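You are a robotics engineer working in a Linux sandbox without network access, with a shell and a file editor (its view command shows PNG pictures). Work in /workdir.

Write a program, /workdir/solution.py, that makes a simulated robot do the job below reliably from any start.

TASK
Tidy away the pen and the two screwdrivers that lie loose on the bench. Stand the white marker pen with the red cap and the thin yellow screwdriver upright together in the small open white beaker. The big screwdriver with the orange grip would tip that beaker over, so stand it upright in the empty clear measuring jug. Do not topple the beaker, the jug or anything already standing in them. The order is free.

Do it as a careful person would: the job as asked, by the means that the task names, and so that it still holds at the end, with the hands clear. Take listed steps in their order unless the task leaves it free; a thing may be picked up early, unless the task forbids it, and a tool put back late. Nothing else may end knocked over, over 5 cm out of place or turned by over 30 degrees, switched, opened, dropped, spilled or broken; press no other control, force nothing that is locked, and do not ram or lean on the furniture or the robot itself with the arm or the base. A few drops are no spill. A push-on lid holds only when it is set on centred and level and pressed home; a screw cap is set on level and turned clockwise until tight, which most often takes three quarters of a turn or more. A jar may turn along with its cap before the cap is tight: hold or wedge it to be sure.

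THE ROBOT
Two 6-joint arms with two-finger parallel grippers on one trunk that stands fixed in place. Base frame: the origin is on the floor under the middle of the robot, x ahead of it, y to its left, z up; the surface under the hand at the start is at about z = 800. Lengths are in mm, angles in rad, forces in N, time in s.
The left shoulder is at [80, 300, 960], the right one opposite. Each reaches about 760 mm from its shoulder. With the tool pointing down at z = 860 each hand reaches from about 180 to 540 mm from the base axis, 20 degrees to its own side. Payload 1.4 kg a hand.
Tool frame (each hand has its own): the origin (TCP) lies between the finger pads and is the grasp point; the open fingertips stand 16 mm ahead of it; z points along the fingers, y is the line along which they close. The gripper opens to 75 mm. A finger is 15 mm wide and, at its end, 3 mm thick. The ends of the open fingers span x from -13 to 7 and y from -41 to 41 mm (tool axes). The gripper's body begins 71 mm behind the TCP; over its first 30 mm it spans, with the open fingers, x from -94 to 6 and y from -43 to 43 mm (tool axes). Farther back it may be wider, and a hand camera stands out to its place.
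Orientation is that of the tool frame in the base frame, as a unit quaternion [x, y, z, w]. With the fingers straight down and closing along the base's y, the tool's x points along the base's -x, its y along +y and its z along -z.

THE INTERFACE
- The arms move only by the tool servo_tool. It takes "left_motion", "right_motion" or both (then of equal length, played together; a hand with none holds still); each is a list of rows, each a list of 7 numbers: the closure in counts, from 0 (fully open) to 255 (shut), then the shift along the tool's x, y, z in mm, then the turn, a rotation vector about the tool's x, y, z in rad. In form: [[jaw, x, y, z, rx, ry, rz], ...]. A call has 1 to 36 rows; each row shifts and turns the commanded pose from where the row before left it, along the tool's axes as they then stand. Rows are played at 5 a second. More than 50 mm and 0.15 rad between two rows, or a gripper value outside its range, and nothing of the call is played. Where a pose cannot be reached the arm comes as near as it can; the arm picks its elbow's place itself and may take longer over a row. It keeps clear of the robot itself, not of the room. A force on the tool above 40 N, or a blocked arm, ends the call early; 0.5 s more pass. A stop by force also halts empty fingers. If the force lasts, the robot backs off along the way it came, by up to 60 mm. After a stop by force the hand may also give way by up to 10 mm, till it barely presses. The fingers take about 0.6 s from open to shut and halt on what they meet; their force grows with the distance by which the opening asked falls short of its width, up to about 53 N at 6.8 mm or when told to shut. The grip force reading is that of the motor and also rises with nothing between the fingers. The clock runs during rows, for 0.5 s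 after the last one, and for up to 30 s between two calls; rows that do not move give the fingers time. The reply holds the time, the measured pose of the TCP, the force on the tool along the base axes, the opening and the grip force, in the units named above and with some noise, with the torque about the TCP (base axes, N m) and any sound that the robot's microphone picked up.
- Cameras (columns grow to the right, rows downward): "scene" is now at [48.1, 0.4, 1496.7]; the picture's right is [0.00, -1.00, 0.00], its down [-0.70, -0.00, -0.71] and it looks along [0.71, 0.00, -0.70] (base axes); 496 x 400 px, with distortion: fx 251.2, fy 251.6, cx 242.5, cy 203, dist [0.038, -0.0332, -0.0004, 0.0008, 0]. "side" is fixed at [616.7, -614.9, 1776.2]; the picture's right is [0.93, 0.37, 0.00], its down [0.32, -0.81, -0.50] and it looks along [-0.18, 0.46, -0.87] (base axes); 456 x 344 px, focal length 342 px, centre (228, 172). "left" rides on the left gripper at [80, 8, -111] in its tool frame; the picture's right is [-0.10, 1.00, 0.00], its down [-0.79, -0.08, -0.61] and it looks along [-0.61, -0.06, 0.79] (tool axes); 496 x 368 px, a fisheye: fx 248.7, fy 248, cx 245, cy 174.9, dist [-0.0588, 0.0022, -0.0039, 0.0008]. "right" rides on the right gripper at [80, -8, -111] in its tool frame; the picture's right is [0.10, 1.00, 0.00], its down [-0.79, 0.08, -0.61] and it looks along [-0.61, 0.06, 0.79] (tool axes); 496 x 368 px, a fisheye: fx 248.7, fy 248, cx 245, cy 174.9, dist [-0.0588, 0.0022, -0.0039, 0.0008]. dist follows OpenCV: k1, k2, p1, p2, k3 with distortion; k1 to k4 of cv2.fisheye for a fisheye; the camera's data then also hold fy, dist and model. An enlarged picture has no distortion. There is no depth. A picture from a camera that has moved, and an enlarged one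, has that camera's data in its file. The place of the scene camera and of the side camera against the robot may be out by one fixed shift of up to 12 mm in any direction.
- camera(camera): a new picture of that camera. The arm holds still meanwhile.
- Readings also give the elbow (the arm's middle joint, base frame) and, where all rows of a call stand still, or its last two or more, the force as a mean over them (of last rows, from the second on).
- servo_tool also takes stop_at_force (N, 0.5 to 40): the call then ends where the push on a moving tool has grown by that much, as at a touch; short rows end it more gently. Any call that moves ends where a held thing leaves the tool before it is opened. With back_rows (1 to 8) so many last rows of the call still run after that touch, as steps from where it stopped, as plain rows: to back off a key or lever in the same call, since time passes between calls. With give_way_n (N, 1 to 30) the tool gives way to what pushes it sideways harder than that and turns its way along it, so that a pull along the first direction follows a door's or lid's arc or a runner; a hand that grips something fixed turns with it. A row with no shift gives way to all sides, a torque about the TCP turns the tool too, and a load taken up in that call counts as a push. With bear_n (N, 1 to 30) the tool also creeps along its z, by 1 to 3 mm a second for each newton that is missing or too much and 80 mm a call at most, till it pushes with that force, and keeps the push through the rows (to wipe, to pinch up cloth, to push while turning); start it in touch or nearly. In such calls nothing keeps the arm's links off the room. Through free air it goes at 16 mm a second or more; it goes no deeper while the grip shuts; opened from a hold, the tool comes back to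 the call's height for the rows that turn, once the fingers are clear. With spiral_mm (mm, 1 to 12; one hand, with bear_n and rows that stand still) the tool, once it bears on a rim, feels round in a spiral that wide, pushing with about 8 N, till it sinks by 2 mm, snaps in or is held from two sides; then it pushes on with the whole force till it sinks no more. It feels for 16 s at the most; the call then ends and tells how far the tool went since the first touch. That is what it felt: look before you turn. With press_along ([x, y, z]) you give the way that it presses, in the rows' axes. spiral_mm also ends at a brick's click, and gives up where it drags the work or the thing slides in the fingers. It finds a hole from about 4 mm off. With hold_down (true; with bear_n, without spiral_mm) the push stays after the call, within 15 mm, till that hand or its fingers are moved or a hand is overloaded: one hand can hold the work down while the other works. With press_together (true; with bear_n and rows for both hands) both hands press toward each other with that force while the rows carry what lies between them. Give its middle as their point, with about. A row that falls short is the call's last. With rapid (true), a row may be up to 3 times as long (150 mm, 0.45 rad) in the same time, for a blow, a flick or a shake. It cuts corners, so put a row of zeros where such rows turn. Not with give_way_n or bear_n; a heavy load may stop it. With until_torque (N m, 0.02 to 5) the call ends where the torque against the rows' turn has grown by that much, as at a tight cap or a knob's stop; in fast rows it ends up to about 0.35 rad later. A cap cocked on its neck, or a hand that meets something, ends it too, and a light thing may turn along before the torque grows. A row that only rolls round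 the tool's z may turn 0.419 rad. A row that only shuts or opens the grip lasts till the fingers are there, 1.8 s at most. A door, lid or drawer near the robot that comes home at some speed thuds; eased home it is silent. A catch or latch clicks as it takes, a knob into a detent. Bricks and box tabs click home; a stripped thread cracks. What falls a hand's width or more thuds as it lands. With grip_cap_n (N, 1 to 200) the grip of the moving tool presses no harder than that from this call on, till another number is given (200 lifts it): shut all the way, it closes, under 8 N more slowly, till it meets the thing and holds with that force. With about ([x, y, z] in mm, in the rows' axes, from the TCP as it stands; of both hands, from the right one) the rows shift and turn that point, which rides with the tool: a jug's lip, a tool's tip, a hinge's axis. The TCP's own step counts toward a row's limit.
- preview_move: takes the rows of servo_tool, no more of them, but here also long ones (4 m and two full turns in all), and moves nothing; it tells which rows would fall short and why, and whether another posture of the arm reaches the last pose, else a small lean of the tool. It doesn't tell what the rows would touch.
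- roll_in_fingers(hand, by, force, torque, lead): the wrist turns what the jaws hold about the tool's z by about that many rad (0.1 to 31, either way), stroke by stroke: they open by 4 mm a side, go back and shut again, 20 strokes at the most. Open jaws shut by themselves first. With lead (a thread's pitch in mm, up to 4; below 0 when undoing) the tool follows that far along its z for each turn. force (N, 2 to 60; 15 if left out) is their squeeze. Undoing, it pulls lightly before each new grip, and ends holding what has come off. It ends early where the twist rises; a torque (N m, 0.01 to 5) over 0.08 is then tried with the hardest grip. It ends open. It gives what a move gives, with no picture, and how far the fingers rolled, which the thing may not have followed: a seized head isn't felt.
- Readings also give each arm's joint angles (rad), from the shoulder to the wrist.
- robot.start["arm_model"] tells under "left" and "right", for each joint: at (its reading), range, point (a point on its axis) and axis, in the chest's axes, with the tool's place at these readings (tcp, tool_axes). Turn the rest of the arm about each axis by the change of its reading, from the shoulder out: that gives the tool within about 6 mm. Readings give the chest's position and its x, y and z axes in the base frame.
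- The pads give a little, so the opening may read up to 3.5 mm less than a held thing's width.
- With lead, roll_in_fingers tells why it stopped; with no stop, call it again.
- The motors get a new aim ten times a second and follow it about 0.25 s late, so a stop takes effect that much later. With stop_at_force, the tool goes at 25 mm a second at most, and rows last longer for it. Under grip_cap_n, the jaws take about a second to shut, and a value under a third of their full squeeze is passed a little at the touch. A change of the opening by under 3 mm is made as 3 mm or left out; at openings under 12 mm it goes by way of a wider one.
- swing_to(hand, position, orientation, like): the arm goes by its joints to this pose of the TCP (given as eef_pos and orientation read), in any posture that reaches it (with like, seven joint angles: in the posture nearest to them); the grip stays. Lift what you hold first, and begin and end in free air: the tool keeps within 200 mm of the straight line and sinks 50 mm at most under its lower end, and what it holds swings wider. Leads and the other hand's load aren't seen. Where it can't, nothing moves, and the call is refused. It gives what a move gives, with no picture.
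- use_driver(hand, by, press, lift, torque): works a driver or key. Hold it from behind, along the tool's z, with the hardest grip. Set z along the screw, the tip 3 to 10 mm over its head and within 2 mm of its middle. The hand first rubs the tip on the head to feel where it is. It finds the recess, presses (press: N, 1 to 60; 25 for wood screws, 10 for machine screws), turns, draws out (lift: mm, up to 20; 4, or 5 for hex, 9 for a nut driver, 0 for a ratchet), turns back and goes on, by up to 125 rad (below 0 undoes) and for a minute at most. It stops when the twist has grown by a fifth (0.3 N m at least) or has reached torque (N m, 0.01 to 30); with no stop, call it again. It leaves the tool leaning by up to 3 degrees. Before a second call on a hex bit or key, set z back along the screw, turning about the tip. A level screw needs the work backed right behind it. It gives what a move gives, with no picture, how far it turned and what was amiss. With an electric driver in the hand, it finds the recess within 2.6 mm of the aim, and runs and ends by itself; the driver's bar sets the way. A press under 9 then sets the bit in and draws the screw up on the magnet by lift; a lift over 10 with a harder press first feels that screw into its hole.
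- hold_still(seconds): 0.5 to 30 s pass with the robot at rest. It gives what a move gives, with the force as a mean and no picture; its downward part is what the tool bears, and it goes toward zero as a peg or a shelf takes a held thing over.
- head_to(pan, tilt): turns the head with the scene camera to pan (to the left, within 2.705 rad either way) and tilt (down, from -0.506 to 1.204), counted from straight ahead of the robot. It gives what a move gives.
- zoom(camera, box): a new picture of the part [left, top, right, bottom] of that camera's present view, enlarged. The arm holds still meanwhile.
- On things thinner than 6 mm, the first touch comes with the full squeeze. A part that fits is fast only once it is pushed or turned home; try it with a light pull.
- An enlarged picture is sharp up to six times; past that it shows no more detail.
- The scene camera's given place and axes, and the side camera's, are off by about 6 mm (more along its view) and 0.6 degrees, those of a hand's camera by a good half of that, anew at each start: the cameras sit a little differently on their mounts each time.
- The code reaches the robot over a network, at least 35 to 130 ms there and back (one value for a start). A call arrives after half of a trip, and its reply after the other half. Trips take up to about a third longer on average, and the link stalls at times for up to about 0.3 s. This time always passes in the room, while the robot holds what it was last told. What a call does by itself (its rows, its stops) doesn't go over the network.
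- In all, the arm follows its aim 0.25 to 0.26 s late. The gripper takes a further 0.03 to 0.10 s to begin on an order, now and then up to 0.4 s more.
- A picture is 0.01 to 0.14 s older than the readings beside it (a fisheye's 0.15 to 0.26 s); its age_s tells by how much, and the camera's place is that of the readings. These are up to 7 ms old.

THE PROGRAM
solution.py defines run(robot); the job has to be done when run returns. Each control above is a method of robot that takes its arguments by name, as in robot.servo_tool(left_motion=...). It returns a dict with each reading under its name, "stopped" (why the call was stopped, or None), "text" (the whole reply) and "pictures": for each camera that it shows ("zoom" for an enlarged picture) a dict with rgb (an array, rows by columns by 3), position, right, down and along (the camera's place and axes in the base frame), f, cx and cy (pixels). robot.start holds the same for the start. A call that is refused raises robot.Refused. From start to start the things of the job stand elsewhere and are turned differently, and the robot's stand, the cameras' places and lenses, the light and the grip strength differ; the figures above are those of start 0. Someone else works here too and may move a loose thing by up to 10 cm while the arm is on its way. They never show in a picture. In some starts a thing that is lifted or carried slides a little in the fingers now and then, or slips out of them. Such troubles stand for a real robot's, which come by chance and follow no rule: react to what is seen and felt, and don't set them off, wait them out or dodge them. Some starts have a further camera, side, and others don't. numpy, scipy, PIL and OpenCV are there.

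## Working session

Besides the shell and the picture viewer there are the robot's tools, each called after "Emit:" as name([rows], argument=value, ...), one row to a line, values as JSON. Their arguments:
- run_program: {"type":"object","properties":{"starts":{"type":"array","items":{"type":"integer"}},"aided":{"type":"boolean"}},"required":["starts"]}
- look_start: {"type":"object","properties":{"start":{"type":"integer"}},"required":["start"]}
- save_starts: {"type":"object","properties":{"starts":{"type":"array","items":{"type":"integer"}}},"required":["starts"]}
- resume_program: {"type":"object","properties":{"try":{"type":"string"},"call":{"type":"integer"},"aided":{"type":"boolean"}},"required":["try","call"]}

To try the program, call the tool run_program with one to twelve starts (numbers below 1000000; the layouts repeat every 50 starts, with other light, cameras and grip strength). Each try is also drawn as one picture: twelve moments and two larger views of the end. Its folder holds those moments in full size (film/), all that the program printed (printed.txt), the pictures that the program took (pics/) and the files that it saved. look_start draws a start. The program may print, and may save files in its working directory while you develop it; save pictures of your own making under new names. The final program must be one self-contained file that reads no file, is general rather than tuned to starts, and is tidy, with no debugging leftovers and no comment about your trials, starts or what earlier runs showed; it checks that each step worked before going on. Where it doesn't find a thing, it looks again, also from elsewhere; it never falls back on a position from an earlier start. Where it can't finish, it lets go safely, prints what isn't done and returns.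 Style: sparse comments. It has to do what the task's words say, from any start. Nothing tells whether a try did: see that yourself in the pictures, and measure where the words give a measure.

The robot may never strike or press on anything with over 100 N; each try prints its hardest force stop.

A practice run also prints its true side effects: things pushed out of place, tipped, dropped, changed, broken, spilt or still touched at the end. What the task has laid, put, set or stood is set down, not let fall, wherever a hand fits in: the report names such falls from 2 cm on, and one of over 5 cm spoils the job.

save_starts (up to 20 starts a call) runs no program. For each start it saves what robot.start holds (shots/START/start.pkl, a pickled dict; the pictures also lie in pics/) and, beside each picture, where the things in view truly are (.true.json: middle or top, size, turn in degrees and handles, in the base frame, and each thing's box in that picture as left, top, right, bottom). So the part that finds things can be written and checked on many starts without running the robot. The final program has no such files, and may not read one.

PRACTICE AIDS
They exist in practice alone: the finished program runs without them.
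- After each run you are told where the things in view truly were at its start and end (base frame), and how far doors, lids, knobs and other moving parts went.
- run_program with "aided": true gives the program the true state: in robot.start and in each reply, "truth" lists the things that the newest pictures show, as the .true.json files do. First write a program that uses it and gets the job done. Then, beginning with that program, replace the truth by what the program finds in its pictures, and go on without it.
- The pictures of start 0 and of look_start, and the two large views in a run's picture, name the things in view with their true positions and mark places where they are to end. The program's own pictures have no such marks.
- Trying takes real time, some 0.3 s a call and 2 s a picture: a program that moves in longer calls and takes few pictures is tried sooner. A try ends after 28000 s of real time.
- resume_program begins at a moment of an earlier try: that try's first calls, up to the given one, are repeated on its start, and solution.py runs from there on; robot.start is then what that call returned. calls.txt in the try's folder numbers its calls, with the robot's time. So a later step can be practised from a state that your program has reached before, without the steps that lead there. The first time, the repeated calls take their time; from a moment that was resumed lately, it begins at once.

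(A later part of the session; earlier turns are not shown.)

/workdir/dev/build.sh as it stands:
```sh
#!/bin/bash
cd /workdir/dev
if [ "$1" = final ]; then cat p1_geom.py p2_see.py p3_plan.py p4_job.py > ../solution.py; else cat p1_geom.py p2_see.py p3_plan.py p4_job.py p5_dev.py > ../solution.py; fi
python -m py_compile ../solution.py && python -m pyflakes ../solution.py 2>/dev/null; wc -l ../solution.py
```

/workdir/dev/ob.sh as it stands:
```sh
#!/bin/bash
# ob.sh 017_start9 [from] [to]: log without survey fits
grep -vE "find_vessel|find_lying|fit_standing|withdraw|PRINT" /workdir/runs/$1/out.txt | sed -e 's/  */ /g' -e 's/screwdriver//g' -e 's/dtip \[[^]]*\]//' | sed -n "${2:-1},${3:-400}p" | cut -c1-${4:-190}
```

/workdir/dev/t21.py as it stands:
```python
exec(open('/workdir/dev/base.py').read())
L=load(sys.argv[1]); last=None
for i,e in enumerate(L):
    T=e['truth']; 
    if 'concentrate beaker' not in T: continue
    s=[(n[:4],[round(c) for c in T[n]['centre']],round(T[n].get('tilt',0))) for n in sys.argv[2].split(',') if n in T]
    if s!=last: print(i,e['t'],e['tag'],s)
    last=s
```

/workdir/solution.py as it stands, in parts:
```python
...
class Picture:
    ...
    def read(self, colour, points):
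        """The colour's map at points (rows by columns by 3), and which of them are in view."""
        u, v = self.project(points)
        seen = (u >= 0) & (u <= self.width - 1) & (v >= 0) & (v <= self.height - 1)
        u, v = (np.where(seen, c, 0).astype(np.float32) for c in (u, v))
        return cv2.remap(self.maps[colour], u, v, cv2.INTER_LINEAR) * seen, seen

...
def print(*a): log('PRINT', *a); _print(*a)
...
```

Emit:
run_program(starts=[120,118,1101,1104,1107,1110,1113,1119,1125,1131,1135,1140], aided=true)

```text
start 120: the program ran to its end; ended at 318 s after 324 calls; force stops 0; side effects: none; picture: runs/031_start120/film.png
truly, at the start (base frame, mm): marker pen middle [519.0, 409.0, 809.0], turned -87.0 degrees; concentrate beaker middle [472.0, 132.0, 834.0], turned -50.0 degrees; precision driver middle [449.0, 374.0, 805.0], turned -88.0 degrees; cross screwdriver middle [410.0, -313.0, 815.0], turned 112.0 degrees; measuring jug middle [491.0, -42.0, 872.0], turned -53.0 degrees; meter probe middle [622.0, -288.0, 805.0], turned -90.0 degrees; meter probe middle [652.0, -288.0, 805.0], turned -90.0 degrees; probe lead middle [622.0, -145.0, 815.0]; lithium cell middle [680.0, -380.0, 812.0], turned -90.0 degrees; probe lead middle [693.0, -249.0, 809.0]; lithium cell middle [680.0, -414.0, 812.0], turned -90.0 degrees; cell tray middle [680.0, -415.0, 805.0], turned -90.0 degrees; multimeter dial middle [677.0, -150.0, 839.0], turned to 0.0 degrees (shut 0.0, open 120.0); lithium cell middle [680.0, -448.0, 812.0], turned -90.0 degrees; multimeter middle [689.0, -150.0, 820.0], turned -90.0 degrees; board brush middle [670.0, -515.0, 817.0], turned -10.0 degrees
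truly, at the end (base frame, mm): marker pen middle [476.0, 116.0, 871.0], turned -110.0 degrees; concentrate beaker middle [478.0, 130.0, 834.0], turned -49.0 degrees; precision driver middle [491.0, 132.0, 863.0], turned 172.0 degrees; cross screwdriver middle [513.0, -26.0, 906.0], turned 175.0 degrees; measuring jug middle [491.0, -42.0, 872.0], turned -53.0 degrees
truly, parts that move: multimeter dial turns from 0 (shut) to 120 (open) degrees: 0 at the start, 0 to 0 on the way, 0 at the end; vice screw turns from 0 (shut) to 1800 (open) degrees: 0 at the start, 0 to 0 on the way, 0 at the end; vice jaw slides from 0 (shut) to 30 (open) mm: 0 at the start, 0 to 0 on the way, 0 at the end; left robot wheel turns from 0 (shut) to 360 (open) degrees: -0 at the start, -0 to -0 on the way, -0 at the end; robot power switch slides from 0 (shut) to 8 (open) mm: -0 at the start, -0 to -0 on the way, -0 at the end
Setback: the marker pen is not where it was.
Done: the pen and the thin screwdriver stand in the beaker, the big screwdriver in the jug.

start 118: the program ran to its end; ended at 328 s after 313 calls; force stops 0; side effects: none; picture: runs/031_start118/film.png
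truly, at the start (base frame, mm): marker pen middle [485.0, 276.0, 809.0], turned 135.0 degrees; concentrate beaker middle [365.0, 74.0, 834.0], turned -148.0 degrees; precision driver middle [388.0, 262.0, 805.0], turned 99.0 degrees; cross screwdriver middle [374.0, -370.0, 815.0], turned 158.0 degrees; measuring jug middle [430.0, -198.0, 872.0], turned -146.0 degrees; meter probe middle [572.0, -338.0, 805.0], turned -90.0 degrees; meter probe middle [602.0, -338.0, 805.0], turned -90.0 degrees; probe lead middle [572.0, -195.0, 815.0]; probe lead middle [643.0, -299.0, 809.0]; multimeter dial middle [627.0, -200.0, 839.0], turned to 0.0 degrees (shut 0.0, open 120.0); multimeter middle [639.0, -200.0, 820.0], turned -90.0 degrees; lithium cell middle [630.0, -430.0, 812.0], turned -90.0 degrees; lithium cell middle [630.0, -464.0, 812.0], turned -90.0 degrees; cell tray middle [630.0, -465.0, 805.0], turned -90.0 degrees; servo motor middle [595.0, 385.0, 813.0], turned -55.0 degrees; test motor disc middle [730.0, -335.0, 846.0], turned to -0.0 degrees (shut 0.0, open 360.0)
truly, at the end (base frame, mm): marker pen middle [368.0, 62.0, 871.0], turned 106.0 degrees; concentrate beaker middle [366.0, 74.0, 834.0], turned -148.0 degrees; precision driver middle [378.0, 76.0, 863.0], turned 159.0 degrees; cross screwdriver middle [444.0, -163.0, 905.0], turned -95.0 degrees; measuring jug middle [430.0, -198.0, 872.0], turned -146.0 degrees; screen cloth middle [427.0, 853.0, 801.0], its own corners [[311.0, 962.0, 801.0], [317.0, 744.0, 802.0], [537.0, 749.0, 801.0], [531.0, 967.0, 801.0]], 100% lying open
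truly, parts that move: multimeter dial turns from 0 (shut) to 120 (open) degrees: 0 at the start, 0 to 0 on the way, 0 at the end; test motor disc turns from 0 (shut) to 360 (open) degrees: -0 at the start, -0 to -0 on the way, -0 at the end; left robot wheel turns from 0 (shut) to 360 (open) degrees: -0 at the start, -0 to -0 on the way, -0 at the end; vice screw turns from 0 (shut) to 1800 (open) degrees: 0 at the start, 0 to 0 on the way, 0 at the end; robot power switch slides from 0 (shut) to 8 (open) mm: -0 at the start, -0 to -0 on the way, -0 at the end; vice jaw slides from 0 (shut) to 30 (open) mm: 0 at the start, 0 to 0 on the way, 0 at the end
Done: the pen and the thin screwdriver stand in the beaker, the big screwdriver in the jug.

start 1101: the program ran to its end; ended at 395 s after 393 calls; force stops 0; side effects: none; picture: runs/031_start1101/film.png
truly, at the start (base frame, mm): marker pen middle [542.0, 232.0, 809.0], turned -90.0 degrees; concentrate beaker middle [566.0, 13.0, 834.0], turned -38.0 degrees; precision driver middle [448.0, 283.0, 805.0], turned -95.0 degrees; cross screwdriver middle [473.0, -434.0, 815.0], turned 8.0 degrees; measuring jug middle [492.0, -241.0, 872.0], turned 139.0 degrees; servo motor middle [695.0, 385.0, 813.0], turned -55.0 degrees; vice screw middle [720.0, 451.0, 822.0], turned to 0.0 degrees (shut 0.0, open 1800.0); meter probe middle [672.0, -338.0, 805.0], turned -90.0 degrees; vice jaw middle [720.0, 493.0, 826.0], slid to 0.0 (shut 0.0, open 30.0); probe lead middle [672.0, -195.0, 815.0]; relay middle [765.0, 385.0, 809.0], turned -80.0 degrees; meter probe middle [702.0, -338.0, 805.0], turned -90.0 degrees; board vice middle [720.0, 520.0, 820.0], turned -90.0 degrees; left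 robot wheel middle [803.0, 256.0, 822.0], turned to -0.0 degrees (shut 0.0, open 360.0); multimeter dial middle [727.0, -200.0, 839.0], turned to 0.0 degrees (shut 0.0, open 120.0); probe lead middle [743.0, -299.0, 809.0]
truly, at the end (base frame, mm): marker pen middle [568.0, -2.0, 871.0], turned 100.0 degrees; concentrate beaker middle [569.0, 12.0, 834.0], turned -38.0 degrees; precision driver middle [558.0, 17.0, 863.0], turned -5.0 degrees; cross screwdriver middle [535.0, -250.0, 906.0], turned 179.0 degrees; measuring jug middle [492.0, -241.0, 872.0], turned 139.0 degrees
truly, parts that move: vice screw turns from 0 (shut) to 1800 (open) degrees: 0 at the start, 0 to 0 on the way, 0 at the end; vice jaw slides from 0 (shut) to 30 (open) mm: 0 at the start, 0 to 0 on the way, 0 at the end; left robot wheel turns from 0 (shut) to 360 (open) degrees: -0 at the start, -0 to -0 on the way, -0 at the end; multimeter dial turns from 0 (shut) to 120 (open) degrees: 0 at the start, 0 to 0 on the way, 0 at the end; robot power switch slides from 0 (shut) to 8 (open) mm: -0 at the start, -0 to -0 on the way, -0 at the end; test motor disc turns from 0 (shut) to 360 (open) degrees: -0 at the start, -0 to -0 on the way, -0 at the end
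Setback: the left arm was held up: stopped in row 6 (left hand): the held thing left the tool; the commanded pose is now the measured one.
Done: the pen and the thin screwdriver stand in the beaker, the big screwdriver in the jug.

start 1104: the program ran to its end; ended at 406 s after 404 calls; force stops 0; side effects: none; picture: runs/031_start1104/film.png
truly, at the start (base frame, mm): marker pen middle [477.0, 366.0, 809.0], turned 163.0 degrees; concentrate beaker middle [426.0, 60.0, 834.0], turned 101.0 degrees; precision driver middle [533.0, 183.0, 805.0], turned 78.0 degrees; cross screwdriver middle [433.0, -448.0, 815.0], turned 140.0 degrees; measuring jug middle [428.0, -101.0, 872.0], turned 45.0 degrees; meter probe middle [622.0, -338.0, 805.0], turned -90.0 degrees; probe lead middle [622.0, -195.0, 815.0]; meter probe middle [652.0, -338.0, 805.0], turned -90.0 degrees; multimeter dial middle [677.0, -200.0, 839.0], turned to 0.0 degrees (shut 0.0, open 120.0); probe lead middle [693.0, -299.0, 809.0]; multimeter middle [689.0, -200.0, 820.0], turned -90.0 degrees; lithium cell middle [680.0, -430.0, 812.0], turned -90.0 degrees; lithium cell middle [680.0, -464.0, 812.0], turned -90.0 degrees; cell tray middle [680.0, -465.0, 805.0], turned -90.0 degrees; vice jaw middle [670.0, 493.0, 826.0], slid to 0.0 (shut 0.0, open 30.0); board vice middle [670.0, 520.0, 820.0], turned -90.0 degrees
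truly, at the end (base frame, mm): marker pen middle [437.0, 45.0, 872.0], turned 98.0 degrees; concentrate beaker middle [430.0, 57.0, 834.0], turned 101.0 degrees; precision driver middle [440.0, 64.0, 863.0], turned -163.0 degrees; cross screwdriver middle [446.0, -112.0, 905.0], turned -176.0 degrees; measuring jug middle [428.0, -101.0, 872.0], turned 45.0 degrees; screen cloth middle [477.0, 853.0, 801.0], its own corners [[361.0, 962.0, 801.0], [367.0, 744.0, 802.0], [587.0, 749.0, 801.0], [581.0, 967.0, 801.0]], 100% lying open
truly, parts that move: multimeter dial turns from 0 (shut) to 120 (open) degrees: 0 at the start, 0 to 0 on the way, 0 at the end; vice jaw slides from 0 (shut) to 30 (open) mm: 0 at the start, 0 to 0 on the way, 0 at the end; test motor disc turns from 0 (shut) to 360 (open) degrees: -0 at the start, -0 to -0 on the way, -0 at the end; vice screw turns from 0 (shut) to 1800 (open) degrees: 0 at the start, 0 to 0 on the way, 0 at the end; left robot wheel turns from 0 (shut) to 360 (open) degrees: -0 at the start, -0 to -0 on the way, -0 at the end; charge button slides from 0 (shut) to 3 (open) mm: -0 at the start, -0 to -0 on the way, -0 at the end
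Done: the pen and the thin screwdriver stand in the beaker, the big screwdriver in the jug.

start 1107: the program ran to its end; ended at 519 s after 475 calls; force stops 0; side effects: none; picture: runs/031_start1107/film.png
truly, at the start (base frame, mm): marker pen middle [522.0, 330.0, 809.0], turned 114.0 degrees; concentrate beaker middle [428.0, -53.0, 834.0], turned -102.0 degrees; precision driver middle [439.0, 129.0, 805.0], turned 19.0 degrees; cross screwdriver middle [493.0, -415.0, 815.0], turned 12.0 degrees; measuring jug middle [534.0, -134.0, 872.0], turned 86.0 degrees; probe lead middle [622.0, -245.0, 815.0]; meter probe middle [622.0, -388.0, 805.0], turned -90.0 degrees; meter probe middle [652.0, -388.0, 805.0], turned -90.0 degrees; multimeter dial middle [677.0, -250.0, 839.0], turned to 0.0 degrees (shut 0.0, open 120.0); multimeter middle [689.0, -250.0, 820.0], turned -90.0 degrees; probe lead middle [693.0, -349.0, 809.0]; screen cloth middle [477.0, 803.0, 801.0], its own corners [[361.0, 912.0, 801.0], [367.0, 694.0, 802.0], [587.0, 699.0, 801.0], [581.0, 917.0, 801.0]], 100% lying open; board vice middle [670.0, 470.0, 820.0], turned -90.0 degrees; vice jaw middle [670.0, 443.0, 826.0], slid to 0.0 (shut 0.0, open 30.0); lithium cell middle [680.0, -480.0, 812.0], turned -90.0 degrees; vice screw middle [670.0, 401.0, 822.0], turned to 0.0 degrees (shut 0.0, open 1800.0)
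truly, at the end (base frame, mm): marker pen middle [439.0, -72.0, 871.0], turned -104.0 degrees; concentrate beaker middle [439.0, -60.0, 834.0], turned -104.0 degrees; precision driver middle [449.0, -54.0, 863.0], turned -169.0 degrees; cross screwdriver middle [533.0, -119.0, 903.0], turned -73.0 degrees; measuring jug middle [534.0, -134.0, 872.0], turned 86.0 degrees; screen cloth middle [477.0, 803.0, 801.0], its own corners [[361.0, 912.0, 801.0], [367.0, 694.0, 802.0], [587.0, 699.0, 801.0], [581.0, 917.0, 801.0]], 100% lying open
truly, parts that move: multimeter dial turns from 0 (shut) to 120 (open) degrees: 0 at the start, 0 to 0 on the way, 0 at the end; vice jaw slides from 0 (shut) to 30 (open) mm: 0 at the start, 0 to 0 on the way, 0 at the end; vice screw turns from 0 (shut) to 1800 (open) degrees: 0 at the start, 0 to 0 on the way, 0 at the end; test motor disc turns from 0 (shut) to 360 (open) degrees: -0 at the start, -0 to -0 on the way, -0 at the end; left robot wheel turns from 0 (shut) to 360 (open) degrees: -0 at the start, -0 to -0 on the way, -0 at the end
Setback: the left arm was held up: stopped in row 6 (left hand): the held thing left the tool; the commanded pose is now the measured one.
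Setback: the right arm was held up: stopped in row 5 (right hand): the held thing left the tool; the commanded pose is now the measured one.
Done: the pen and the thin screwdriver stand in the beaker, the big screwdriver in the jug.

start 1110: the program ran to its end; ended at 380 s after 379 calls; force stops 0; side effects: none; picture: runs/031_start1110/film.png
truly, at the start (base frame, mm): marker pen middle [493.0, 278.0, 809.0], turned 54.0 degrees; concentrate beaker middle [461.0, 26.0, 834.0], turned 64.0 degrees; precision driver middle [379.0, 260.0, 805.0], turned 84.0 degrees; cross screwdriver middle [506.0, -425.0, 815.0], turned -51.0 degrees; measuring jug middle [459.0, -173.0, 872.0], turned 10.0 degrees; probe lead middle [622.0, -245.0, 815.0]; meter probe middle [622.0, -388.0, 805.0], turned -90.0 degrees; servo motor middle [645.0, 335.0, 813.0], turned -55.0 degrees; meter probe middle [652.0, -388.0, 805.0], turned -90.0 degrees; multimeter dial middle [677.0, -250.0, 839.0], turned to 0.0 degrees (shut 0.0, open 120.0); vice screw middle [670.0, 401.0, 822.0], turned to 0.0 degrees (shut 0.0, open 1800.0); multimeter middle [689.0, -250.0, 820.0], turned -90.0 degrees; probe lead middle [693.0, -349.0, 809.0]; vice jaw middle [670.0, 443.0, 826.0], slid to 0.0 (shut 0.0, open 30.0); relay middle [715.0, 335.0, 809.0], turned -80.0 degrees; board vice middle [670.0, 470.0, 820.0], turned -90.0 degrees
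truly, at the end (base frame, mm): marker pen middle [466.0, 12.0, 872.0], turned -70.0 degrees; concentrate beaker middle [462.0, 23.0, 834.0], turned 64.0 degrees; precision driver middle [472.0, 30.0, 863.0], turned -173.0 degrees; cross screwdriver middle [465.0, -164.0, 903.0], turned -157.0 degrees; measuring jug middle [459.0, -173.0, 872.0], turned 10.0 degrees; screen cloth middle [477.0, 803.0, 801.0], its own corners [[361.0, 912.0, 801.0], [367.0, 694.0, 802.0], [587.0, 699.0, 801.0], [581.0, 917.0, 801.0]], 100% lying open
truly, parts that move: multimeter dial turns from 0 (shut) to 120 (open) degrees: 0 at the start, 0 to 0 on the way, 0 at the end; vice screw turns from 0 (shut) to 1800 (open) degrees: 0 at the start, 0 to 0 on the way, 0 at the end; vice jaw slides from 0 (shut) to 30 (open) mm: 0 at the start, 0 to 0 on the way, 0 at the end; test motor disc turns from 0 (shut) to 360 (open) degrees: -0 at the start, -0 to -0 on the way, -0 at the end; left robot wheel turns from 0 (shut) to 360 (open) degrees: -0 at the start, -0 to -0 on the way, -0 at the end; robot power switch slides from 0 (shut) to 8 (open) mm: -0 at the start, -0 to -0 on the way, -0 at the end
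Setback: the big screwdriver is not where it was.
Done: the pen and the thin screwdriver stand in the beaker, the big screwdriver in the jug.

start 1113: the program ran to its end; ended at 430 s after 435 calls; force stops 0; side effects: none; picture: runs/031_start1113/film.png
truly, at the start (base frame, mm): marker pen middle [505.0, 208.0, 809.0], turned 90.0 degrees; concentrate beaker middle [565.0, 128.0, 834.0], turned 79.0 degrees; precision driver middle [431.0, 391.0, 805.0], turned 100.0 degrees; cross screwdriver middle [500.0, -250.0, 815.0], turned -50.0 degrees; measuring jug middle [529.0, -47.0, 872.0], turned 79.0 degrees; meter probe middle [672.0, -288.0, 805.0], turned -90.0 degrees; meter probe middle [702.0, -288.0, 805.0], turned -90.0 degrees; probe lead middle [672.0, -145.0, 815.0]; servo motor middle [695.0, 435.0, 813.0], turned -55.0 degrees; lithium cell middle [730.0, -380.0, 812.0], turned -90.0 degrees; probe lead middle [743.0, -249.0, 809.0]; lithium cell middle [730.0, -414.0, 812.0], turned -90.0 degrees; cell tray middle [730.0, -415.0, 805.0], turned -90.0 degrees; multimeter dial middle [727.0, -150.0, 839.0], turned to 0.0 degrees (shut 0.0, open 120.0); lithium cell middle [730.0, -448.0, 812.0], turned -90.0 degrees; multimeter middle [739.0, -150.0, 820.0], turned -90.0 degrees
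truly, at the end (base frame, mm): marker pen middle [575.0, 109.0, 870.0], turned -75.0 degrees; concentrate beaker middle [570.0, 120.0, 834.0], turned 91.0 degrees; precision driver middle [557.0, 121.0, 864.0], turned -39.0 degrees; cross screwdriver middle [557.0, -62.0, 906.0], turned -170.0 degrees; measuring jug middle [529.0, -47.0, 872.0], turned 79.0 degrees
truly, parts that move: multimeter dial turns from 0 (shut) to 120 (open) degrees: 0 at the start, 0 to 0 on the way, 0 at the end; left robot wheel turns from 0 (shut) to 360 (open) degrees: -0 at the start, -0 to -0 on the way, -0 at the end; vice screw turns from 0 (shut) to 1800 (open) degrees: 0 at the start, 0 to 0 on the way, 0 at the end; vice jaw slides from 0 (shut) to 30 (open) mm: 0 at the start, 0 to 0 on the way, 0 at the end; robot power switch slides from 0 (shut) to 8 (open) mm: -0 at the start, -0 to -0 on the way, -0 at the end; test motor disc turns from 0 (shut) to 360 (open) degrees: -0 at the start, -0 to -0 on the way, -0 at the end
Setback: the marker pen is not where it was.
Done: the pen and the thin screwdriver stand in the beaker, the big screwdriver in the jug.

start 1119: the program ran to its end; ended at 467 s after 434 calls; force stops 0; side effects: none; picture: runs/031_start1119/film.png
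truly, at the start (base frame, mm): marker pen middle [543.0, 258.0, 809.0], turned -151.0 degrees; concentrate beaker middle [473.0, 57.0, 834.0], turned 22.0 degrees; precision driver middle [473.0, 350.0, 805.0], turned 4.0 degrees; cross screwdriver middle [504.0, -303.0, 815.0], turned -56.0 degrees; measuring jug middle [481.0, -97.0, 872.0], turned -13.0 degrees; meter probe middle [672.0, -338.0, 805.0], turned -90.0 degrees; probe lead middle [672.0, -195.0, 815.0]; meter probe middle [702.0, -338.0, 805.0], turned -90.0 degrees; servo motor middle [695.0, 385.0, 813.0], turned -55.0 degrees; multimeter dial middle [727.0, -200.0, 839.0], turned to 0.0 degrees (shut 0.0, open 120.0); probe lead middle [743.0, -299.0, 809.0]; vice screw middle [720.0, 451.0, 822.0], turned to 0.0 degrees (shut 0.0, open 1800.0); lithium cell middle [730.0, -430.0, 812.0], turned -90.0 degrees; multimeter middle [739.0, -200.0, 820.0], turned -90.0 degrees; lithium cell middle [730.0, -464.0, 812.0], turned -90.0 degrees; cell tray middle [730.0, -465.0, 805.0], turned -90.0 degrees
truly, at the end (base frame, mm): marker pen middle [479.0, 40.0, 871.0], turned -135.0 degrees; concentrate beaker middle [484.0, 51.0, 834.0], turned 19.0 degrees; precision driver middle [496.0, 55.0, 863.0], turned -179.0 degrees; cross screwdriver middle [495.0, -90.0, 905.0], turned 180.0 degrees; measuring jug middle [481.0, -97.0, 872.0], turned -13.0 degrees
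truly, parts that move: multimeter dial turns from 0 (shut) to 120 (open) degrees: 0 at the start, 0 to 0 on the way, 0 at the end; vice screw turns from 0 (shut) to 1800 (open) degrees: 0 at the start, 0 to 0 on the way, 0 at the end; left robot wheel turns from 0 (shut) to 360 (open) degrees: -0 at the start, -0 to -0 on the way, -0 at the end; vice jaw slides from 0 (shut) to 30 (open) mm: 0 at the start, 0 to 0 on the way, 0 at the end; robot power switch slides from 0 (shut) to 8 (open) mm: -0 at the start, -0 to -0 on the way, -0 at the end; test motor disc turns from 0 (shut) to 360 (open) degrees: -0 at the start, -0 to -0 on the way, -0 at the end
Done: the pen and the thin screwdriver stand in the beaker, the big screwdriver in the jug.

start 1125: the program ran to its end; ended at 388 s after 410 calls; force stops 0; side effects: none; picture: runs/031_start1125/film.png
truly, at the start (base frame, mm): marker pen middle [567.0, 387.0, 809.0], turned 103.0 degrees; concentrate beaker middle [635.0, 85.0, 834.0], turned 175.0 degrees; precision driver middle [443.0, 339.0, 805.0], turned 46.0 degrees; cross screwdriver middle [536.0, -367.0, 815.0], turned 12.0 degrees; measuring jug middle [477.0, -64.0, 872.0], turned -90.0 degrees; meter probe middle [672.0, -288.0, 805.0], turned -90.0 degrees; meter probe middle [702.0, -288.0, 805.0], turned -90.0 degrees; probe lead middle [672.0, -145.0, 815.0]; lithium cell middle [730.0, -380.0, 812.0], turned -90.0 degrees; probe lead middle [743.0, -249.0, 809.0]; lithium cell middle [730.0, -414.0, 812.0], turned -90.0 degrees; cell tray middle [730.0, -415.0, 805.0], turned -90.0 degrees; multimeter dial middle [727.0, -150.0, 839.0], turned to 0.0 degrees (shut 0.0, open 120.0); lithium cell middle [730.0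, -448.0, 812.0], turned -90.0 degrees; multimeter middle [739.0, -150.0, 820.0], turned -90.0 degrees; board brush middle [720.0, -515.0, 817.0], turned -10.0 degrees
truly, at the end (base frame, mm): marker pen middle [644.0, 73.0, 871.0], turned -75.0 degrees; concentrate beaker middle [638.0, 84.0, 834.0], turned 175.0 degrees; precision driver middle [643.0, 95.0, 863.0], turned -132.0 degrees; cross screwdriver middle [503.0, -29.0, 906.0], turned -150.0 degrees; measuring jug middle [477.0, -64.0, 872.0], turned -90.0 degrees
truly, parts that move: multimeter dial turns from 0 (shut) to 120 (open) degrees: 0 at the start, 0 to 0 on the way, 0 at the end; vice screw turns from 0 (shut) to 1800 (open) degrees: 0 at the start, 0 to 0 on the way, 0 at the end; vice jaw slides from 0 (shut) to 30 (open) mm: 0 at the start, 0 to 0 on the way, 0 at the end; left robot wheel turns from 0 (shut) to 360 (open) degrees: -0 at the start, -0 to -0 on the way, -0 at the end; robot power switch slides from 0 (shut) to 8 (open) mm: -0 at the start, -0 to -0 on the way, -0 at the end; test motor disc turns from 0 (shut) to 360 (open) degrees: -0 at the start, -0 to -0 on the way, -0 at the end
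Done: the pen and the thin screwdriver stand in the beaker, the big screwdriver in the jug.

start 1131: the program ran to its end; ended at 482 s after 479 calls; force stops 0; side effects: none; picture: runs/031_start1131/film.png
truly, at the start (base frame, mm): marker pen middle [595.0, 220.0, 809.0], turned -50.0 degrees; concentrate beaker middle [489.0, 103.0, 834.0], turned -80.0 degrees; precision driver middle [497.0, 320.0, 805.0], turned -8.0 degrees; cross screwdriver middle [493.0, -282.0, 815.0], turned 29.0 degrees; measuring jug middle [501.0, -93.0, 872.0], turned 144.0 degrees; meter probe middle [672.0, -338.0, 805.0], turned -90.0 degrees; probe lead middle [672.0, -195.0, 815.0]; meter probe middle [702.0, -338.0, 805.0], turned -90.0 degrees; servo motor middle [695.0, 385.0, 813.0], turned -55.0 degrees; multimeter dial middle [727.0, -200.0, 839.0], turned to 0.0 degrees (shut 0.0, open 120.0); probe lead middle [743.0, -299.0, 809.0]; vice screw middle [720.0, 451.0, 822.0], turned to 0.0 degrees (shut 0.0, open 1800.0); lithium cell middle [730.0, -430.0, 812.0], turned -90.0 degrees; multimeter middle [739.0, -200.0, 820.0], turned -90.0 degrees; lithium cell middle [730.0, -464.0, 812.0], turned -90.0 degrees; cell tray middle [730.0, -465.0, 805.0], turned -90.0 degrees
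truly, at the end (base frame, mm): marker pen middle [491.0, 86.0, 871.0], turned 80.0 degrees; concentrate beaker middle [494.0, 100.0, 834.0], turned -81.0 degrees; precision driver middle [506.0, 100.0, 863.0], turned 149.0 degrees; cross screwdriver middle [540.0, -85.0, 906.0], turned -146.0 degrees; measuring jug middle [501.0, -93.0, 872.0], turned 144.0 degrees
truly, parts that move: multimeter dial turns from 0 (shut) to 120 (open) degrees: 0 at the start, 0 to 0 on the way, 0 at the end; vice screw turns from 0 (shut) to 1800 (open) degrees: 0 at the start, 0 to 0 on the way, 0 at the end; left robot wheel turns from 0 (shut) to 360 (open) degrees: -0 at the start, -0 to -0 on the way, -0 at the end; robot power switch slides from 0 (shut) to 8 (open) mm: -0 at the start, -0 to -0 on the way, -0 at the end; vice jaw slides from 0 (shut) to 30 (open) mm: 0 at the start, 0 to 0 on the way, 0 at the end; test motor disc turns from 0 (shut) to 360 (open) degrees: -0 at the start, -0 to -0 on the way, -0 at the end
Setback: the marker pen is not where it was.
Done: the pen and the thin screwdriver stand in the beaker, the big screwdriver in the jug.

start 1135: the program ran to its end; ended at 374 s after 357 calls; force stops 0; side effects: none; picture: runs/031_start1135/film.png
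truly, at the start (base frame, mm): marker pen middle [570.0, 356.0, 809.0], turned 91.0 degrees; concentrate beaker middle [535.0, 105.0, 834.0], turned -71.0 degrees; precision driver middle [458.0, 356.0, 805.0], turned 114.0 degrees; cross screwdriver middle [446.0, -288.0, 815.0], turned -162.0 degrees; measuring jug middle [477.0, -28.0, 872.0], turned 170.0 degrees; meter probe middle [622.0, -338.0, 805.0], turned -90.0 degrees; probe lead middle [622.0, -195.0, 815.0]; meter probe middle [652.0, -338.0, 805.0], turned -90.0 degrees; multimeter dial middle [677.0, -200.0, 839.0], turned to 0.0 degrees (shut 0.0, open 120.0); probe lead middle [693.0, -299.0, 809.0]; multimeter middle [689.0, -200.0, 820.0], turned -90.0 degrees; lithium cell middle [680.0, -430.0, 812.0], turned -90.0 degrees; lithium cell middle [680.0, -464.0, 812.0], turned -90.0 degrees; cell tray middle [680.0, -465.0, 805.0], turned -90.0 degrees; screen cloth middle [477.0, 853.0, 801.0], its own corners [[361.0, 962.0, 801.0], [367.0, 744.0, 802.0], [587.0, 749.0, 801.0], [581.0, 967.0, 801.0]], 100% lying open; lithium cell middle [680.0, -498.0, 812.0], turned -90.0 degrees
truly, at the end (base frame, mm): marker pen middle [529.0, 93.0, 871.0], turned -112.0 degrees; concentrate beaker middle [535.0, 105.0, 834.0], turned -71.0 degrees; precision driver middle [548.0, 103.0, 864.0], turned 138.0 degrees; cross screwdriver middle [517.0, -16.0, 905.0], turned -145.0 degrees; measuring jug middle [477.0, -28.0, 872.0], turned 170.0 degrees; screen cloth middle [477.0, 853.0, 801.0], its own corners [[361.0, 962.0, 801.0], [367.0, 744.0, 802.0], [587.0, 749.0, 801.0], [581.0, 967.0, 801.0]], 100% lying open
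truly, parts that move: multimeter dial turns from 0 (shut) to 120 (open) degrees: 0 at the start, 0 to 0 on the way, 0 at the end; test motor disc turns from 0 (shut) to 360 (open) degrees: -0 at the start, -0 to -0 on the way, -0 at the end; vice screw turns from 0 (shut) to 1800 (open) degrees: 0 at the start, 0 to 0 on the way, 0 at the end; vice jaw slides from 0 (shut) to 30 (open) mm: 0 at the start, 0 to 0 on the way, 0 at the end; left robot wheel turns from 0 (shut) to 360 (open) degrees: -0 at the start, -0 to -0 on the way, -0 at the end; robot power switch slides from 0 (shut) to 8 (open) mm: -0 at the start, -0 to -0 on the way, -0 at the end
Done: the pen and the thin screwdriver stand in the beaker, the big screwdriver in the jug.

start 1140: the program ran to its end; ended at 392 s after 360 calls; force stops 0; side effects: none; picture: runs/031_start1140/film.png
truly, at the start (base frame, mm): marker pen middle [545.0, 228.0, 809.0], turned 63.0 degrees; concentrate beaker middle [450.0, 25.0, 834.0], turned 3.0 degrees; precision driver middle [383.0, 231.0, 805.0], turned -118.0 degrees; cross screwdriver middle [477.0, -300.0, 815.0], turned 160.0 degrees; measuring jug middle [468.0, -140.0, 872.0], turned 154.0 degrees; meter probe middle [622.0, -338.0, 805.0], turned -90.0 degrees; probe lead middle [622.0, -195.0, 815.0]; meter probe middle [652.0, -338.0, 805.0], turned -90.0 degrees; servo motor middle [645.0, 385.0, 813.0], turned -55.0 degrees; multimeter dial middle [677.0, -200.0, 839.0], turned to 0.0 degrees (shut 0.0, open 120.0); probe lead middle [693.0, -299.0, 809.0]; multimeter middle [689.0, -200.0, 820.0], turned -90.0 degrees; lithium cell middle [680.0, -430.0, 812.0], turned -90.0 degrees; vice screw middle [670.0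, 451.0, 822.0], turned to 0.0 degrees (shut 0.0, open 1800.0); lithium cell middle [680.0, -464.0, 812.0], turned -90.0 degrees; cell tray middle [680.0, -465.0, 805.0], turned -90.0 degrees
truly, at the end (base frame, mm): marker pen middle [450.0, 11.0, 872.0], turned 44.0 degrees; concentrate beaker middle [453.0, 22.0, 834.0], turned 2.0 degrees; precision driver middle [465.0, 20.0, 863.0], turned 148.0 degrees; cross screwdriver middle [497.0, -123.0, 904.0], turned -98.0 degrees; measuring jug middle [468.0, -140.0, 872.0], turned 154.0 degrees; screen cloth middle [477.0, 853.0, 801.0], its own corners [[361.0, 962.0, 801.0], [367.0, 744.0, 802.0], [587.0, 749.0, 801.0], [581.0, 967.0, 801.0]], 100% lying open
truly, parts that move: multimeter dial turns from 0 (shut) to 120 (open) degrees: 0 at the start, 0 to 0 on the way, 0 at the end; vice screw turns from 0 (shut) to 1800 (open) degrees: 0 at the start, 0 to 0 on the way, 0 at the end; test motor disc turns from 0 (shut) to 360 (open) degrees: -0 at the start, -0 to -0 on the way, -0 at the end; left robot wheel turns from 0 (shut) to 360 (open) degrees: -0 at the start, -0 to -0 on the way, -0 at the end; vice jaw slides from 0 (shut) to 30 (open) mm: 0 at the start, 0 to 0 on the way, 0 at the end; robot power switch slides from 0 (shut) to 8 (open) mm: -0 at the start, -0 to -0 on the way, -0 at the end
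Setback: the marker pen is not where it was.
Done: the pen and the thin screwdriver stand in the beaker, the big screwdriver in the jug.
```

```bash
cd /workdir/dev; for s in 1107 1119 1113; do echo == $s; python t21.py 031_start$s "concentrate beaker" ; done; ./ob.sh 031_start1119 1 400 170 | grep -E "steer|descend|set_opening|bring_over|locate (thin|marker)|tip_aside" | sed -n 1,48p
```

```text
== 1107
0 13.3 find_vessel [('conc', [428, -53, 834], 0)]
50 116.0 check_vessel [('conc', [430, -55, 834], 0)]
112 275.2 check_vessel [('conc', [434, -58, 834], 0)]
119 276.9 check_vessel [('conc', [435, -58, 834], 0)]
126 280.0 check_vessel [('conc', [439, -60, 834], 0)]
== 1119
0 13.7 find_vessel [('conc', [473, 57, 834], 0)]
54 135.9 check_vessel [('conc', [479, 54, 834], 0)]
114 279.0 check_vessel [('conc', [484, 51, 834], 0)]
== 1113
0 14.0 find_vessel [('conc', [565, 128, 834], 0)]
60 127.9 find_vessel [('conc', [565, 129, 834], 0)]
107 216.3 check_vessel [('conc', [566, 128, 834], 0)]
110 220.7 check_vessel [('conc', [568, 127, 834], 0)]
113 227.7 check_vessel [('conc', [565, 128, 834], 0)]
137 260.6 check_vessel [('conc', [566, 124, 834], 0)]
140 263.9 check_vessel [('conc', [568, 120, 834], 0)]
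146 275.0 check_vessel [('conc', [570, 120, 834], 0)]
[ 37.5 #32] descend height 1.0 off [-0.4 0.1 1. ] lag [ -1.2 -1.3 -13. ] (0.0s)
[ 40.1 #35] set_opening 0 -> width 18.8 (0.0s)
[ 54.3 #49] descend height -0.3 off [ 0.9 -0.3 -0.3] lag [ -2.6 0.4 -13.2] (0.0s)
[ 57.2 #51] set_opening 48 -> width 47.6 (0.0s)
[ 96.3 #85] descend height 5.4 off [-0.4 0.3 5.4] lag [ -2. 3. -13.1] (0.0s)
[ 99.2 #88] set_opening 0 -> width 17.2 (0.0s)
[ 117.9 #104] locate marker pen q 0.68 d [6.1 2. 3.5] ang 2.1 relerr [ 2.5 1.1 -2.8] tip [-13.2 44.5 124.5] ax [0.16, -0.17] views 2 #41
[ 119.9 #105] bring_over_vessel pinch 111.8 droop 0.5 cost 1.00 spot [-0.7 1.2 3. ] axis [0.09, -0.16, 0.98] way [0.01, -0.02, 1.0] z [0.29, -0.92, -0.25] shift [-8.3 -9.
[ 119.9 #108] locate marker pen q 0.76 d [1.1 0.8 1.2] ang 0.3 relerr [ 3.3 1. -2.3] tip [ 3.5 3.1 100.3] ax [0.09, -0.16] views 2 #44
[ 124.0 #115] locate marker pen q 0.75 d [-0. -1. 0.1] ang 0.1 relerr [ 1.9 0.3 -1.9] tip [-0.1 -1.5 86.8] ax [0.09, -0.17] views 2 #47
[ 124.0 #115] steer 83 views 2 droop -0.8 (0.4s)
[ 128.6 #119] descend height 35.0 off [ 2.1 -0.2 35. ] lag [-0.7 -0. -1.8] (0.0s)
[ 128.6 #122] locate marker pen q 0.82 d [-1.5 -2.5 0.4] ang 0.0 relerr [ 1.3 -0.6 -1.2] tip [-0.1 -0.4 38.5] ax [0.09, -0.17] views 2 #50
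[ 128.6 #122] steer 36 views 2 droop -1.2 (0.2s)
[ 131.2 #124] descend height 8.3 off [ 0.9 -0.4 8.3] lag [-1.6 0.7 -2.7] (0.0s)
[ 131.2 #127] locate marker pen q 0.86 d [-1.7 0.3 0.8] ang 0.0 relerr [-0.1 0.2 -0.5] tip [-1.4 2.3 12.2] ax [0.09, -0.17] views 2 #53
[ 131.2 #127] steer 7 views 2 droop -2.0 (0.2s)
[ 135.9 #132] descend height 1.4 off [ 2.9 -1.7 1.4] lag [ -4.4 2.4 -12. ] (0.0s)
[ 135.9 #135] locate marker pen q 0.85 d [-0.3 0.7 0.8] ang 0.0 relerr [ 0.3 0.1 -0.6] tip [-0. 2.3 4.9] ax [0.06, -0.15] views 2 #56
[ 138.0 #136] set_opening 45 -> width 45.1 (0.0s)
[ 183.5 #165] descend height 0.8 off [-0.5 0.2 0.8] lag [ -3.1 -2.2 -10.9] (0.0s)
[ 186.5 #168] set_opening 0 -> width 10.6 (0.0s)
[ 204.3 #182] descend height -0.6 off [-0. 0.2 -0.6] lag [ -3. -2.9 -12.4] (0.0s)
[ 207.5 #184] set_opening 41 -> width 40.6 (0.0s)
[ 237.4 #210] descend height 2.4 off [0.8 0. 2.4] lag [ -4. -2.7 -11.5] (0.0s)
[ 240.3 #213] set_opening 0 -> width 10.6 (0.0s)
[ 262.1 #229] locate thin  q 0.63 d [21.6 -0.6 -1.2] ang 2.2 relerr [ 6.7 3.6 -5.3] tip [ 4.2 48.4 117.4] ax [0.26, 0.0] views 2 #96
[ 264.4 #230] bring_over_vessel pinch 102.9 droop 5.2 cost 2.03 spot [-7. 12.1 3. ] axis [0.21, -0.0, 0.98] way [0.11, -0.06, 1.0] z [0.4, -0.82, -0.4] shift [-14.1 -14.2
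[ 264.4 #233] locate thin  q 0.77 d [-2.5 -2.4 4.5] ang 0.9 relerr [ 4.5 2.1 -0.5] tip [ 1.9 6.9 104.5] ax [0.21, -0.01] views 2 #101
[ 266.1 #237] locate thin  q 0.81 d [-2. -1.1 -0. ] ang 2.1 relerr [ 4. 1.9 -1.6] tip [ 2.6 5.3 84.9] ax [0.18, -0.01] views 2 #104
[ 266.1 #237] steer 83 views 2 droop 0.7 (0.4s)
[ 270.5 #241] descend height 35.7 off [ 4.7 -3. 35.7] lag [-0.4 1.3 -2.1] (0.0s)
[ 270.5 #244] locate thin  q 0.72 d [-3.4 -1.9 2.1] ang 0.0 relerr [-0.4 0.2 0.6] tip [-4.4 6.5 40.3] ax [0.19, -0.0] views 2 #107
[ 271.8 #248] locate thin  q 0.78 d [ 0.3 0.3 -0.1] ang 0.0 relerr [-0.5 -0.1 0.5] tip [-2.5 10.2 38.2] ax [0.19, -0.0] views 2 #110
[ 271.8 #248] steer 36 views 2 droop -1.3 (0.4s)
[ 275.2 #251] descend height 5.8 off [ 1.3 -0.3 5.8] lag [-2. 0.7 -2.8] (0.0s)
[ 275.2 #254] locate thin  q 0.68 d [-2.2 0.2 0.3] ang 0.0 relerr [-1.3 -0.5 0.9] tip [-4.1 11.6 8.5] ax [0.18, -0.0] views 2 #113
[ 275.2 #254] steer 7 views 2 droop -1.6 (0.2s)
[ 279.0 #258] descend height 2.2 off [ 1.9 -1.5 2.2] lag [ -4.5 2.5 -12. ] (0.0s)
[ 279.0 #261] locate thin  q 0.68 d [ 1.6 -1.5 1.8] ang 0.0 relerr [ 0.1 -1.5 1.9] tip [-3.1 10.8 6.3] ax [0.16, 0.01] views 2 #116
[ 281.6 #262] set_opening 32 -> width 31.6 (0.0s)
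[ 322.4 #291] descend height 2.4 off [-0.3 0.4 2.4] lag [ -1.9 0.1 -12.8] (0.0s)
[ 325.1 #294] set_opening 0 -> width 31.5 (0.0s)
[ 338.1 #308] descend height -2.5 off [-0.8 -0.3 -2.5] lag [ 0. 2. -10.5] (0.0s)
[ 340.9 #310] set_opening 63 -> width 63.4 (0.0s)
[ 376.1 #341] descend height 2.2 off [ 0.3 -0.5 2.2] lag [ -2.5 0.8 -12. ] (0.0s)
[ 378.8 #344] set_opening 0 -> width 32.5 (0.0s)
[ 408.7 #364] bring_over_vessel pinch 168.5 droop 19.2 cost 0.74 spot [ 4.9 0. 11. ] axis [0.2, 0.0, 0.98] way [-0.04, 0.0, 1.0] z [0.8, -0.01, -0.6] shift [-18.5 -2.4 0.
```

```bash
cd /workdir/dev; ./ob.sh 031_start1113 1 400 175 | grep -E "steer|descend|set_opening|bring_over|locate (thin|marker)|tip_aside|SETB" | awk -F'[][ ]+' '$2>195 && $2<280'
```

```text
[ 196.1 #181] locate thin  q 0.69 d [-7. -2.8 0.7] ang 1.5 relerr [4. 1.2 0.1] tip [-5.5 6.6 85.7] ax [0.09, 0.16] views 2 #94
[ 202.9 #191] locate thin  q 0.67 d [ 6.8 2. -1.1] ang 1.4 relerr [ 9.9 4. -0.4] tip [ 1.9 10.6 83.6] ax [0.11, 0.19] views 2 #97
[ 205.2 #196] locate thin  q 0.66 d [ 1.8 2.5 -0.9] ang 1.3 relerr [10.4 5. -0.7] tip [-1.8 9.5 84.7] ax [0.14, 0.19] views 2 #100
[ 205.2 #196] steer 83 views 2 droop -1.0 (1.0s)
[ 210.9 #201] descend height 34.5 off [ 5. 3.7 34.5] lag [-0.6 -2.1 -3.9] (0.0s)
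[ 210.9 #204] locate thin  q 0.64 d [-6.1 -1.8 0.7] ang 0.0 relerr [ 3.9 1.7 -0.6] tip [-17.2 0.4 38.6] ax [0.13, 0.19] views 2 #103
[ 214.0 #210] locate thin  q 0.67 d [-3.5 -2.8 1.6] ang 0.0 relerr [2.2 1.2 0.5] tip [-10. 0.9 41.7] ax [0.13, 0.19] views 2 #106
[ 216.3 #215] locate thin  q 0.66 d [ 3. 0.8 -1.4] ang 0.0 relerr [ 5.5 1.2 -0.7] tip [-6.7 3.7 38.6] ax [0.13, 0.19] views 2 #109
[ 216.3 #215] steer 36 views 2 droop -1.9 (0.6s)
[ 220.7 #219] descend height 8.2 off [3.7 0.8 8.2] lag [ -4.8 -1.9 -10.6] (0.0s)
[ 220.7 #222] locate thin  q 0.71 d [-1.4 1.1 1.2] ang 0.0 relerr [ 2.2 0.5 -0.1] tip [-14.4 1.7 13. ] ax [0.1, 0.2] views 2 #112
[ 220.7 #222] steer 7 views 2 droop -3.1 (0.2s)
[ 224.1 #225] descend height 8.2 off [ 4.3 -0.4 8.2] lag [-10.1 -0.9 -21.3] (0.0s)
[ 227.7 #226] lower_in SETBACK the thin  doesn't reach the floor of the beaker
[ 235.6 #238] locate thin  q 0.45 d [-10.9 -5. 13.3] ang 7.8 relerr [-2. -0.9 4.3] tip [-44.7 9.9 125.1] ax [0.01, 0.1] views 2 #119
[ 238.5 #239] bring_over_vessel pinch 104.8 droop -9.3 cost 1.95 spot [-14. 0. 3.] axis [0.21, 0.2, 0.96] way [0.15, 0.11, 1.0] z [0.71, -0.14, -0.69] shift [-0.2 8.8 0. ] (1.
[ 238.5 #242] locate thin  q 0.59 d [ 4.6 -1.2 -0.4] ang 3.7 relerr [ 0.1 -1.5 4. ] tip [-2.8 9.1 98. ] ax [0.26, 0.19] views 2 #124
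[ 243.9 #250] locate thin  q 0.62 d [ 0.9 1.1 -1.9] ang 1.4 relerr [-0.4 -0.8 3.5] tip [-3.8 9.6 83.6] ax [0.25, 0.21] views 2 #127
[ 246.7 #255] locate thin  q 0.62 d [-1.2 1.4 1. ] ang 1.4 relerr [-0.4 -0.9 3.1] tip [ 0.8 10.5 86. ] ax [0.18, 0.2] views 2 #130
[ 253.5 #265] locate thin  q 0.62 d [ 1.5 0.3 -0.2] ang 1.1 relerr [-0.8 -0.5 3.3] tip [-3.5 9.5 81.7] ax [0.21, 0.2] views 2 #133
[ 254.9 #269] locate thin  q 0.60 d [-3.5 -1.2 1.3] ang 2.8 relerr [-0.9 -1.6 3.8] tip [ 0.5 9.5 85.3] ax [0.16, 0.18] views 2 #136
[ 254.9 #269] steer 83 views 2 droop -9.1 (0.9s)
[ 260.6 #274] descend height 34.7 off [ 5.4 3.9 34.7] lag [-0.1 -2.1 -3.1] (0.0s)
[ 260.6 #277] locate thin  q 0.67 d [ 0.8 1.1 -0.5] ang 0.0 relerr [-0.8 -1.2 2.9] tip [-3.6 10.7 36.3] ax [0.15, 0.19] views 2 #139
[ 263.9 #283] locate thin  q 0.65 d [-1. -1.2 -0.5] ang 0.0 relerr [-1.3 -1.3 2.8] tip [-13. 6.9 32.4] ax [0.17, 0.18] views 2 #142
[ 267.0 #289] locate thin  q 0.64 d [1.5 0.9 0.1] ang 0.0 relerr [ 0.5 -1.3 2.8] tip [-6. 5.8 40.3] ax [0.16, 0.18] views 2 #145
[ 267.0 #289] steer 36 views 2 droop -8.2 (0.5s)
[ 271.6 #293] descend height 13.9 off [ 6. -0.4 13.9] lag [ -6.7 -0.8 -15.5] (0.0s)
[ 275.0 #294] lower_in SETBACK the thin  met something on its way into the beaker
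```

```bash
cd /workdir/dev; ./build.sh final; cat > tmp/lint.py <<'EOF'
import ast,re,collections
src=open('/workdir/solution.py').read(); tree=ast.parse(src)
print('long lines',[i+1 for i,l in enumerate(src.split('\n')) if len(l)>120])
words=collections.Counter(re.findall(r'[A-Za-z_]\w*',src))
defs=[n.name for n in ast.walk(tree) if isinstance(n,(ast.FunctionDef,ast.ClassDef))]
defs+=[t.id for n in ast.walk(tree) if isinstance(n,ast.Name) and isinstance(n.ctx,ast.Store) for t in [n]]
defs+=[(a.asname or a.name) for n in ast.walk(tree) if isinstance(n,(ast.Import,ast.ImportFrom)) for a in n.names]
defs+=[n.attr for n in ast.walk(tree) if isinstance(n,ast.Attribute) and isinstance(n.ctx,ast.Store)]
print('used once',sorted({d for d in defs if words[d]<2}))
for f in ast.walk(tree):
    if isinstance(f,ast.FunctionDef):
        st={n.id for n in ast.walk(f) if isinstance(n,ast.Name) and isinstance(n.ctx,ast.Store)}|{a.arg for a in f.args.args}
        ld={n.id for n in ast.walk(f) if isinstance(n,ast.Name) and isinstance(n.ctx,ast.Load)}
        if st-ld-{'_','self'}: print(f.name,st-ld-{'_','self'})
print([l for l in src.split('\n') if re.search(r'open\(|truth|pickle|print\(|imwrite|TODO|debug',l)])
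EOF
python tmp/lint.py; grep -n "#" ../solution.py | grep -v "# ---" | cut -c1-170
```

```text
1676 ../solution.py
long lines []
used once ['run']
['            print(f"Setback: {setback}.")', '        print(f"Not done: the {shape.name} is not seen standing in the {shape.goes_in}.")', '        print("Done: the pen and the thin screwdriver stand in the beaker, the big screwdriver in the jug.")']
72:    landmark: tuple  # the colour that is easiest to find, and how far from the tip its middle lies
73:    grip: float  # where it is held for standing it up, from the end that goes down
74:    carry: tuple  # where it may be held for laying it elsewhere, best first
124:    axis: np.ndarray  # from the tip toward the other end
162:    leeway: float  # left between a rod and the rim when the rod is let go
163:    lean: float  # of the first rod when it is let go, in degrees: enough to make it settle on that side
165:    handle: np.ndarray = None  # level direction of the handle; the spout is opposite
226:BASE = np.array([60.0, 300.0, 960.0])  # of the left arm; the right one is its mirror image
229:JOINT_MIN = np.array([-2.58, -1.53, 0.5, -1.535, 0.035, -2.059])  # the elbow is kept short of straight
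320:        self.held = None  # the rod in the fingers, in the tool frame
321:        self.droop = 0.0  # how much lower the hand was last seen to be than it reads
427:SURE, LIKELY, GLIMPSED = 0.55, 0.35, 0.2  # qualities of a fit
817:HOVER = 18  # of a rod's tip over the rim
818:APPROACH = 50  # of the hand over a lying rod
819:SAG = 10  # of a moving hand below its command
826:    P: np.ndarray  # with the fingertips on the bench
830:    later_cost: float = 0.0  # of standing the rod up from this grasp
831:    lay_at: tuple = None  # tool pose for laying the rod down again, where it can't be stood up from this grasp
849:    held: Rod  # in the tool frame
850:    rod: Rod  # as it stands when it is let go, counted from the vessel's foot
851:    way: np.ndarray  # the line along which it comes down, per mm of height
854:    push: np.ndarray = None  # the way in which the rod that is there already has to be tipped first
905:        self.keep_off = []  # room for a rod that was just let go and may lean any way
906:        self.failed = []  # (rod's name, hand, tool axes) of what didn't work out
1206:        self.scene_shift = np.zeros(3)  # brings what the scene camera sees in line with one arm's readings
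1211:        self.meant_to_stand = {}  # rods by name, counted from their vessel's foot
1214:    # moving
1241:    # looking
1403:    # taking hold
1472:            ray = expected.at(s) - picture.eye  # the bench under the fingers tells the range better than the picture
1498:    # setting down
```

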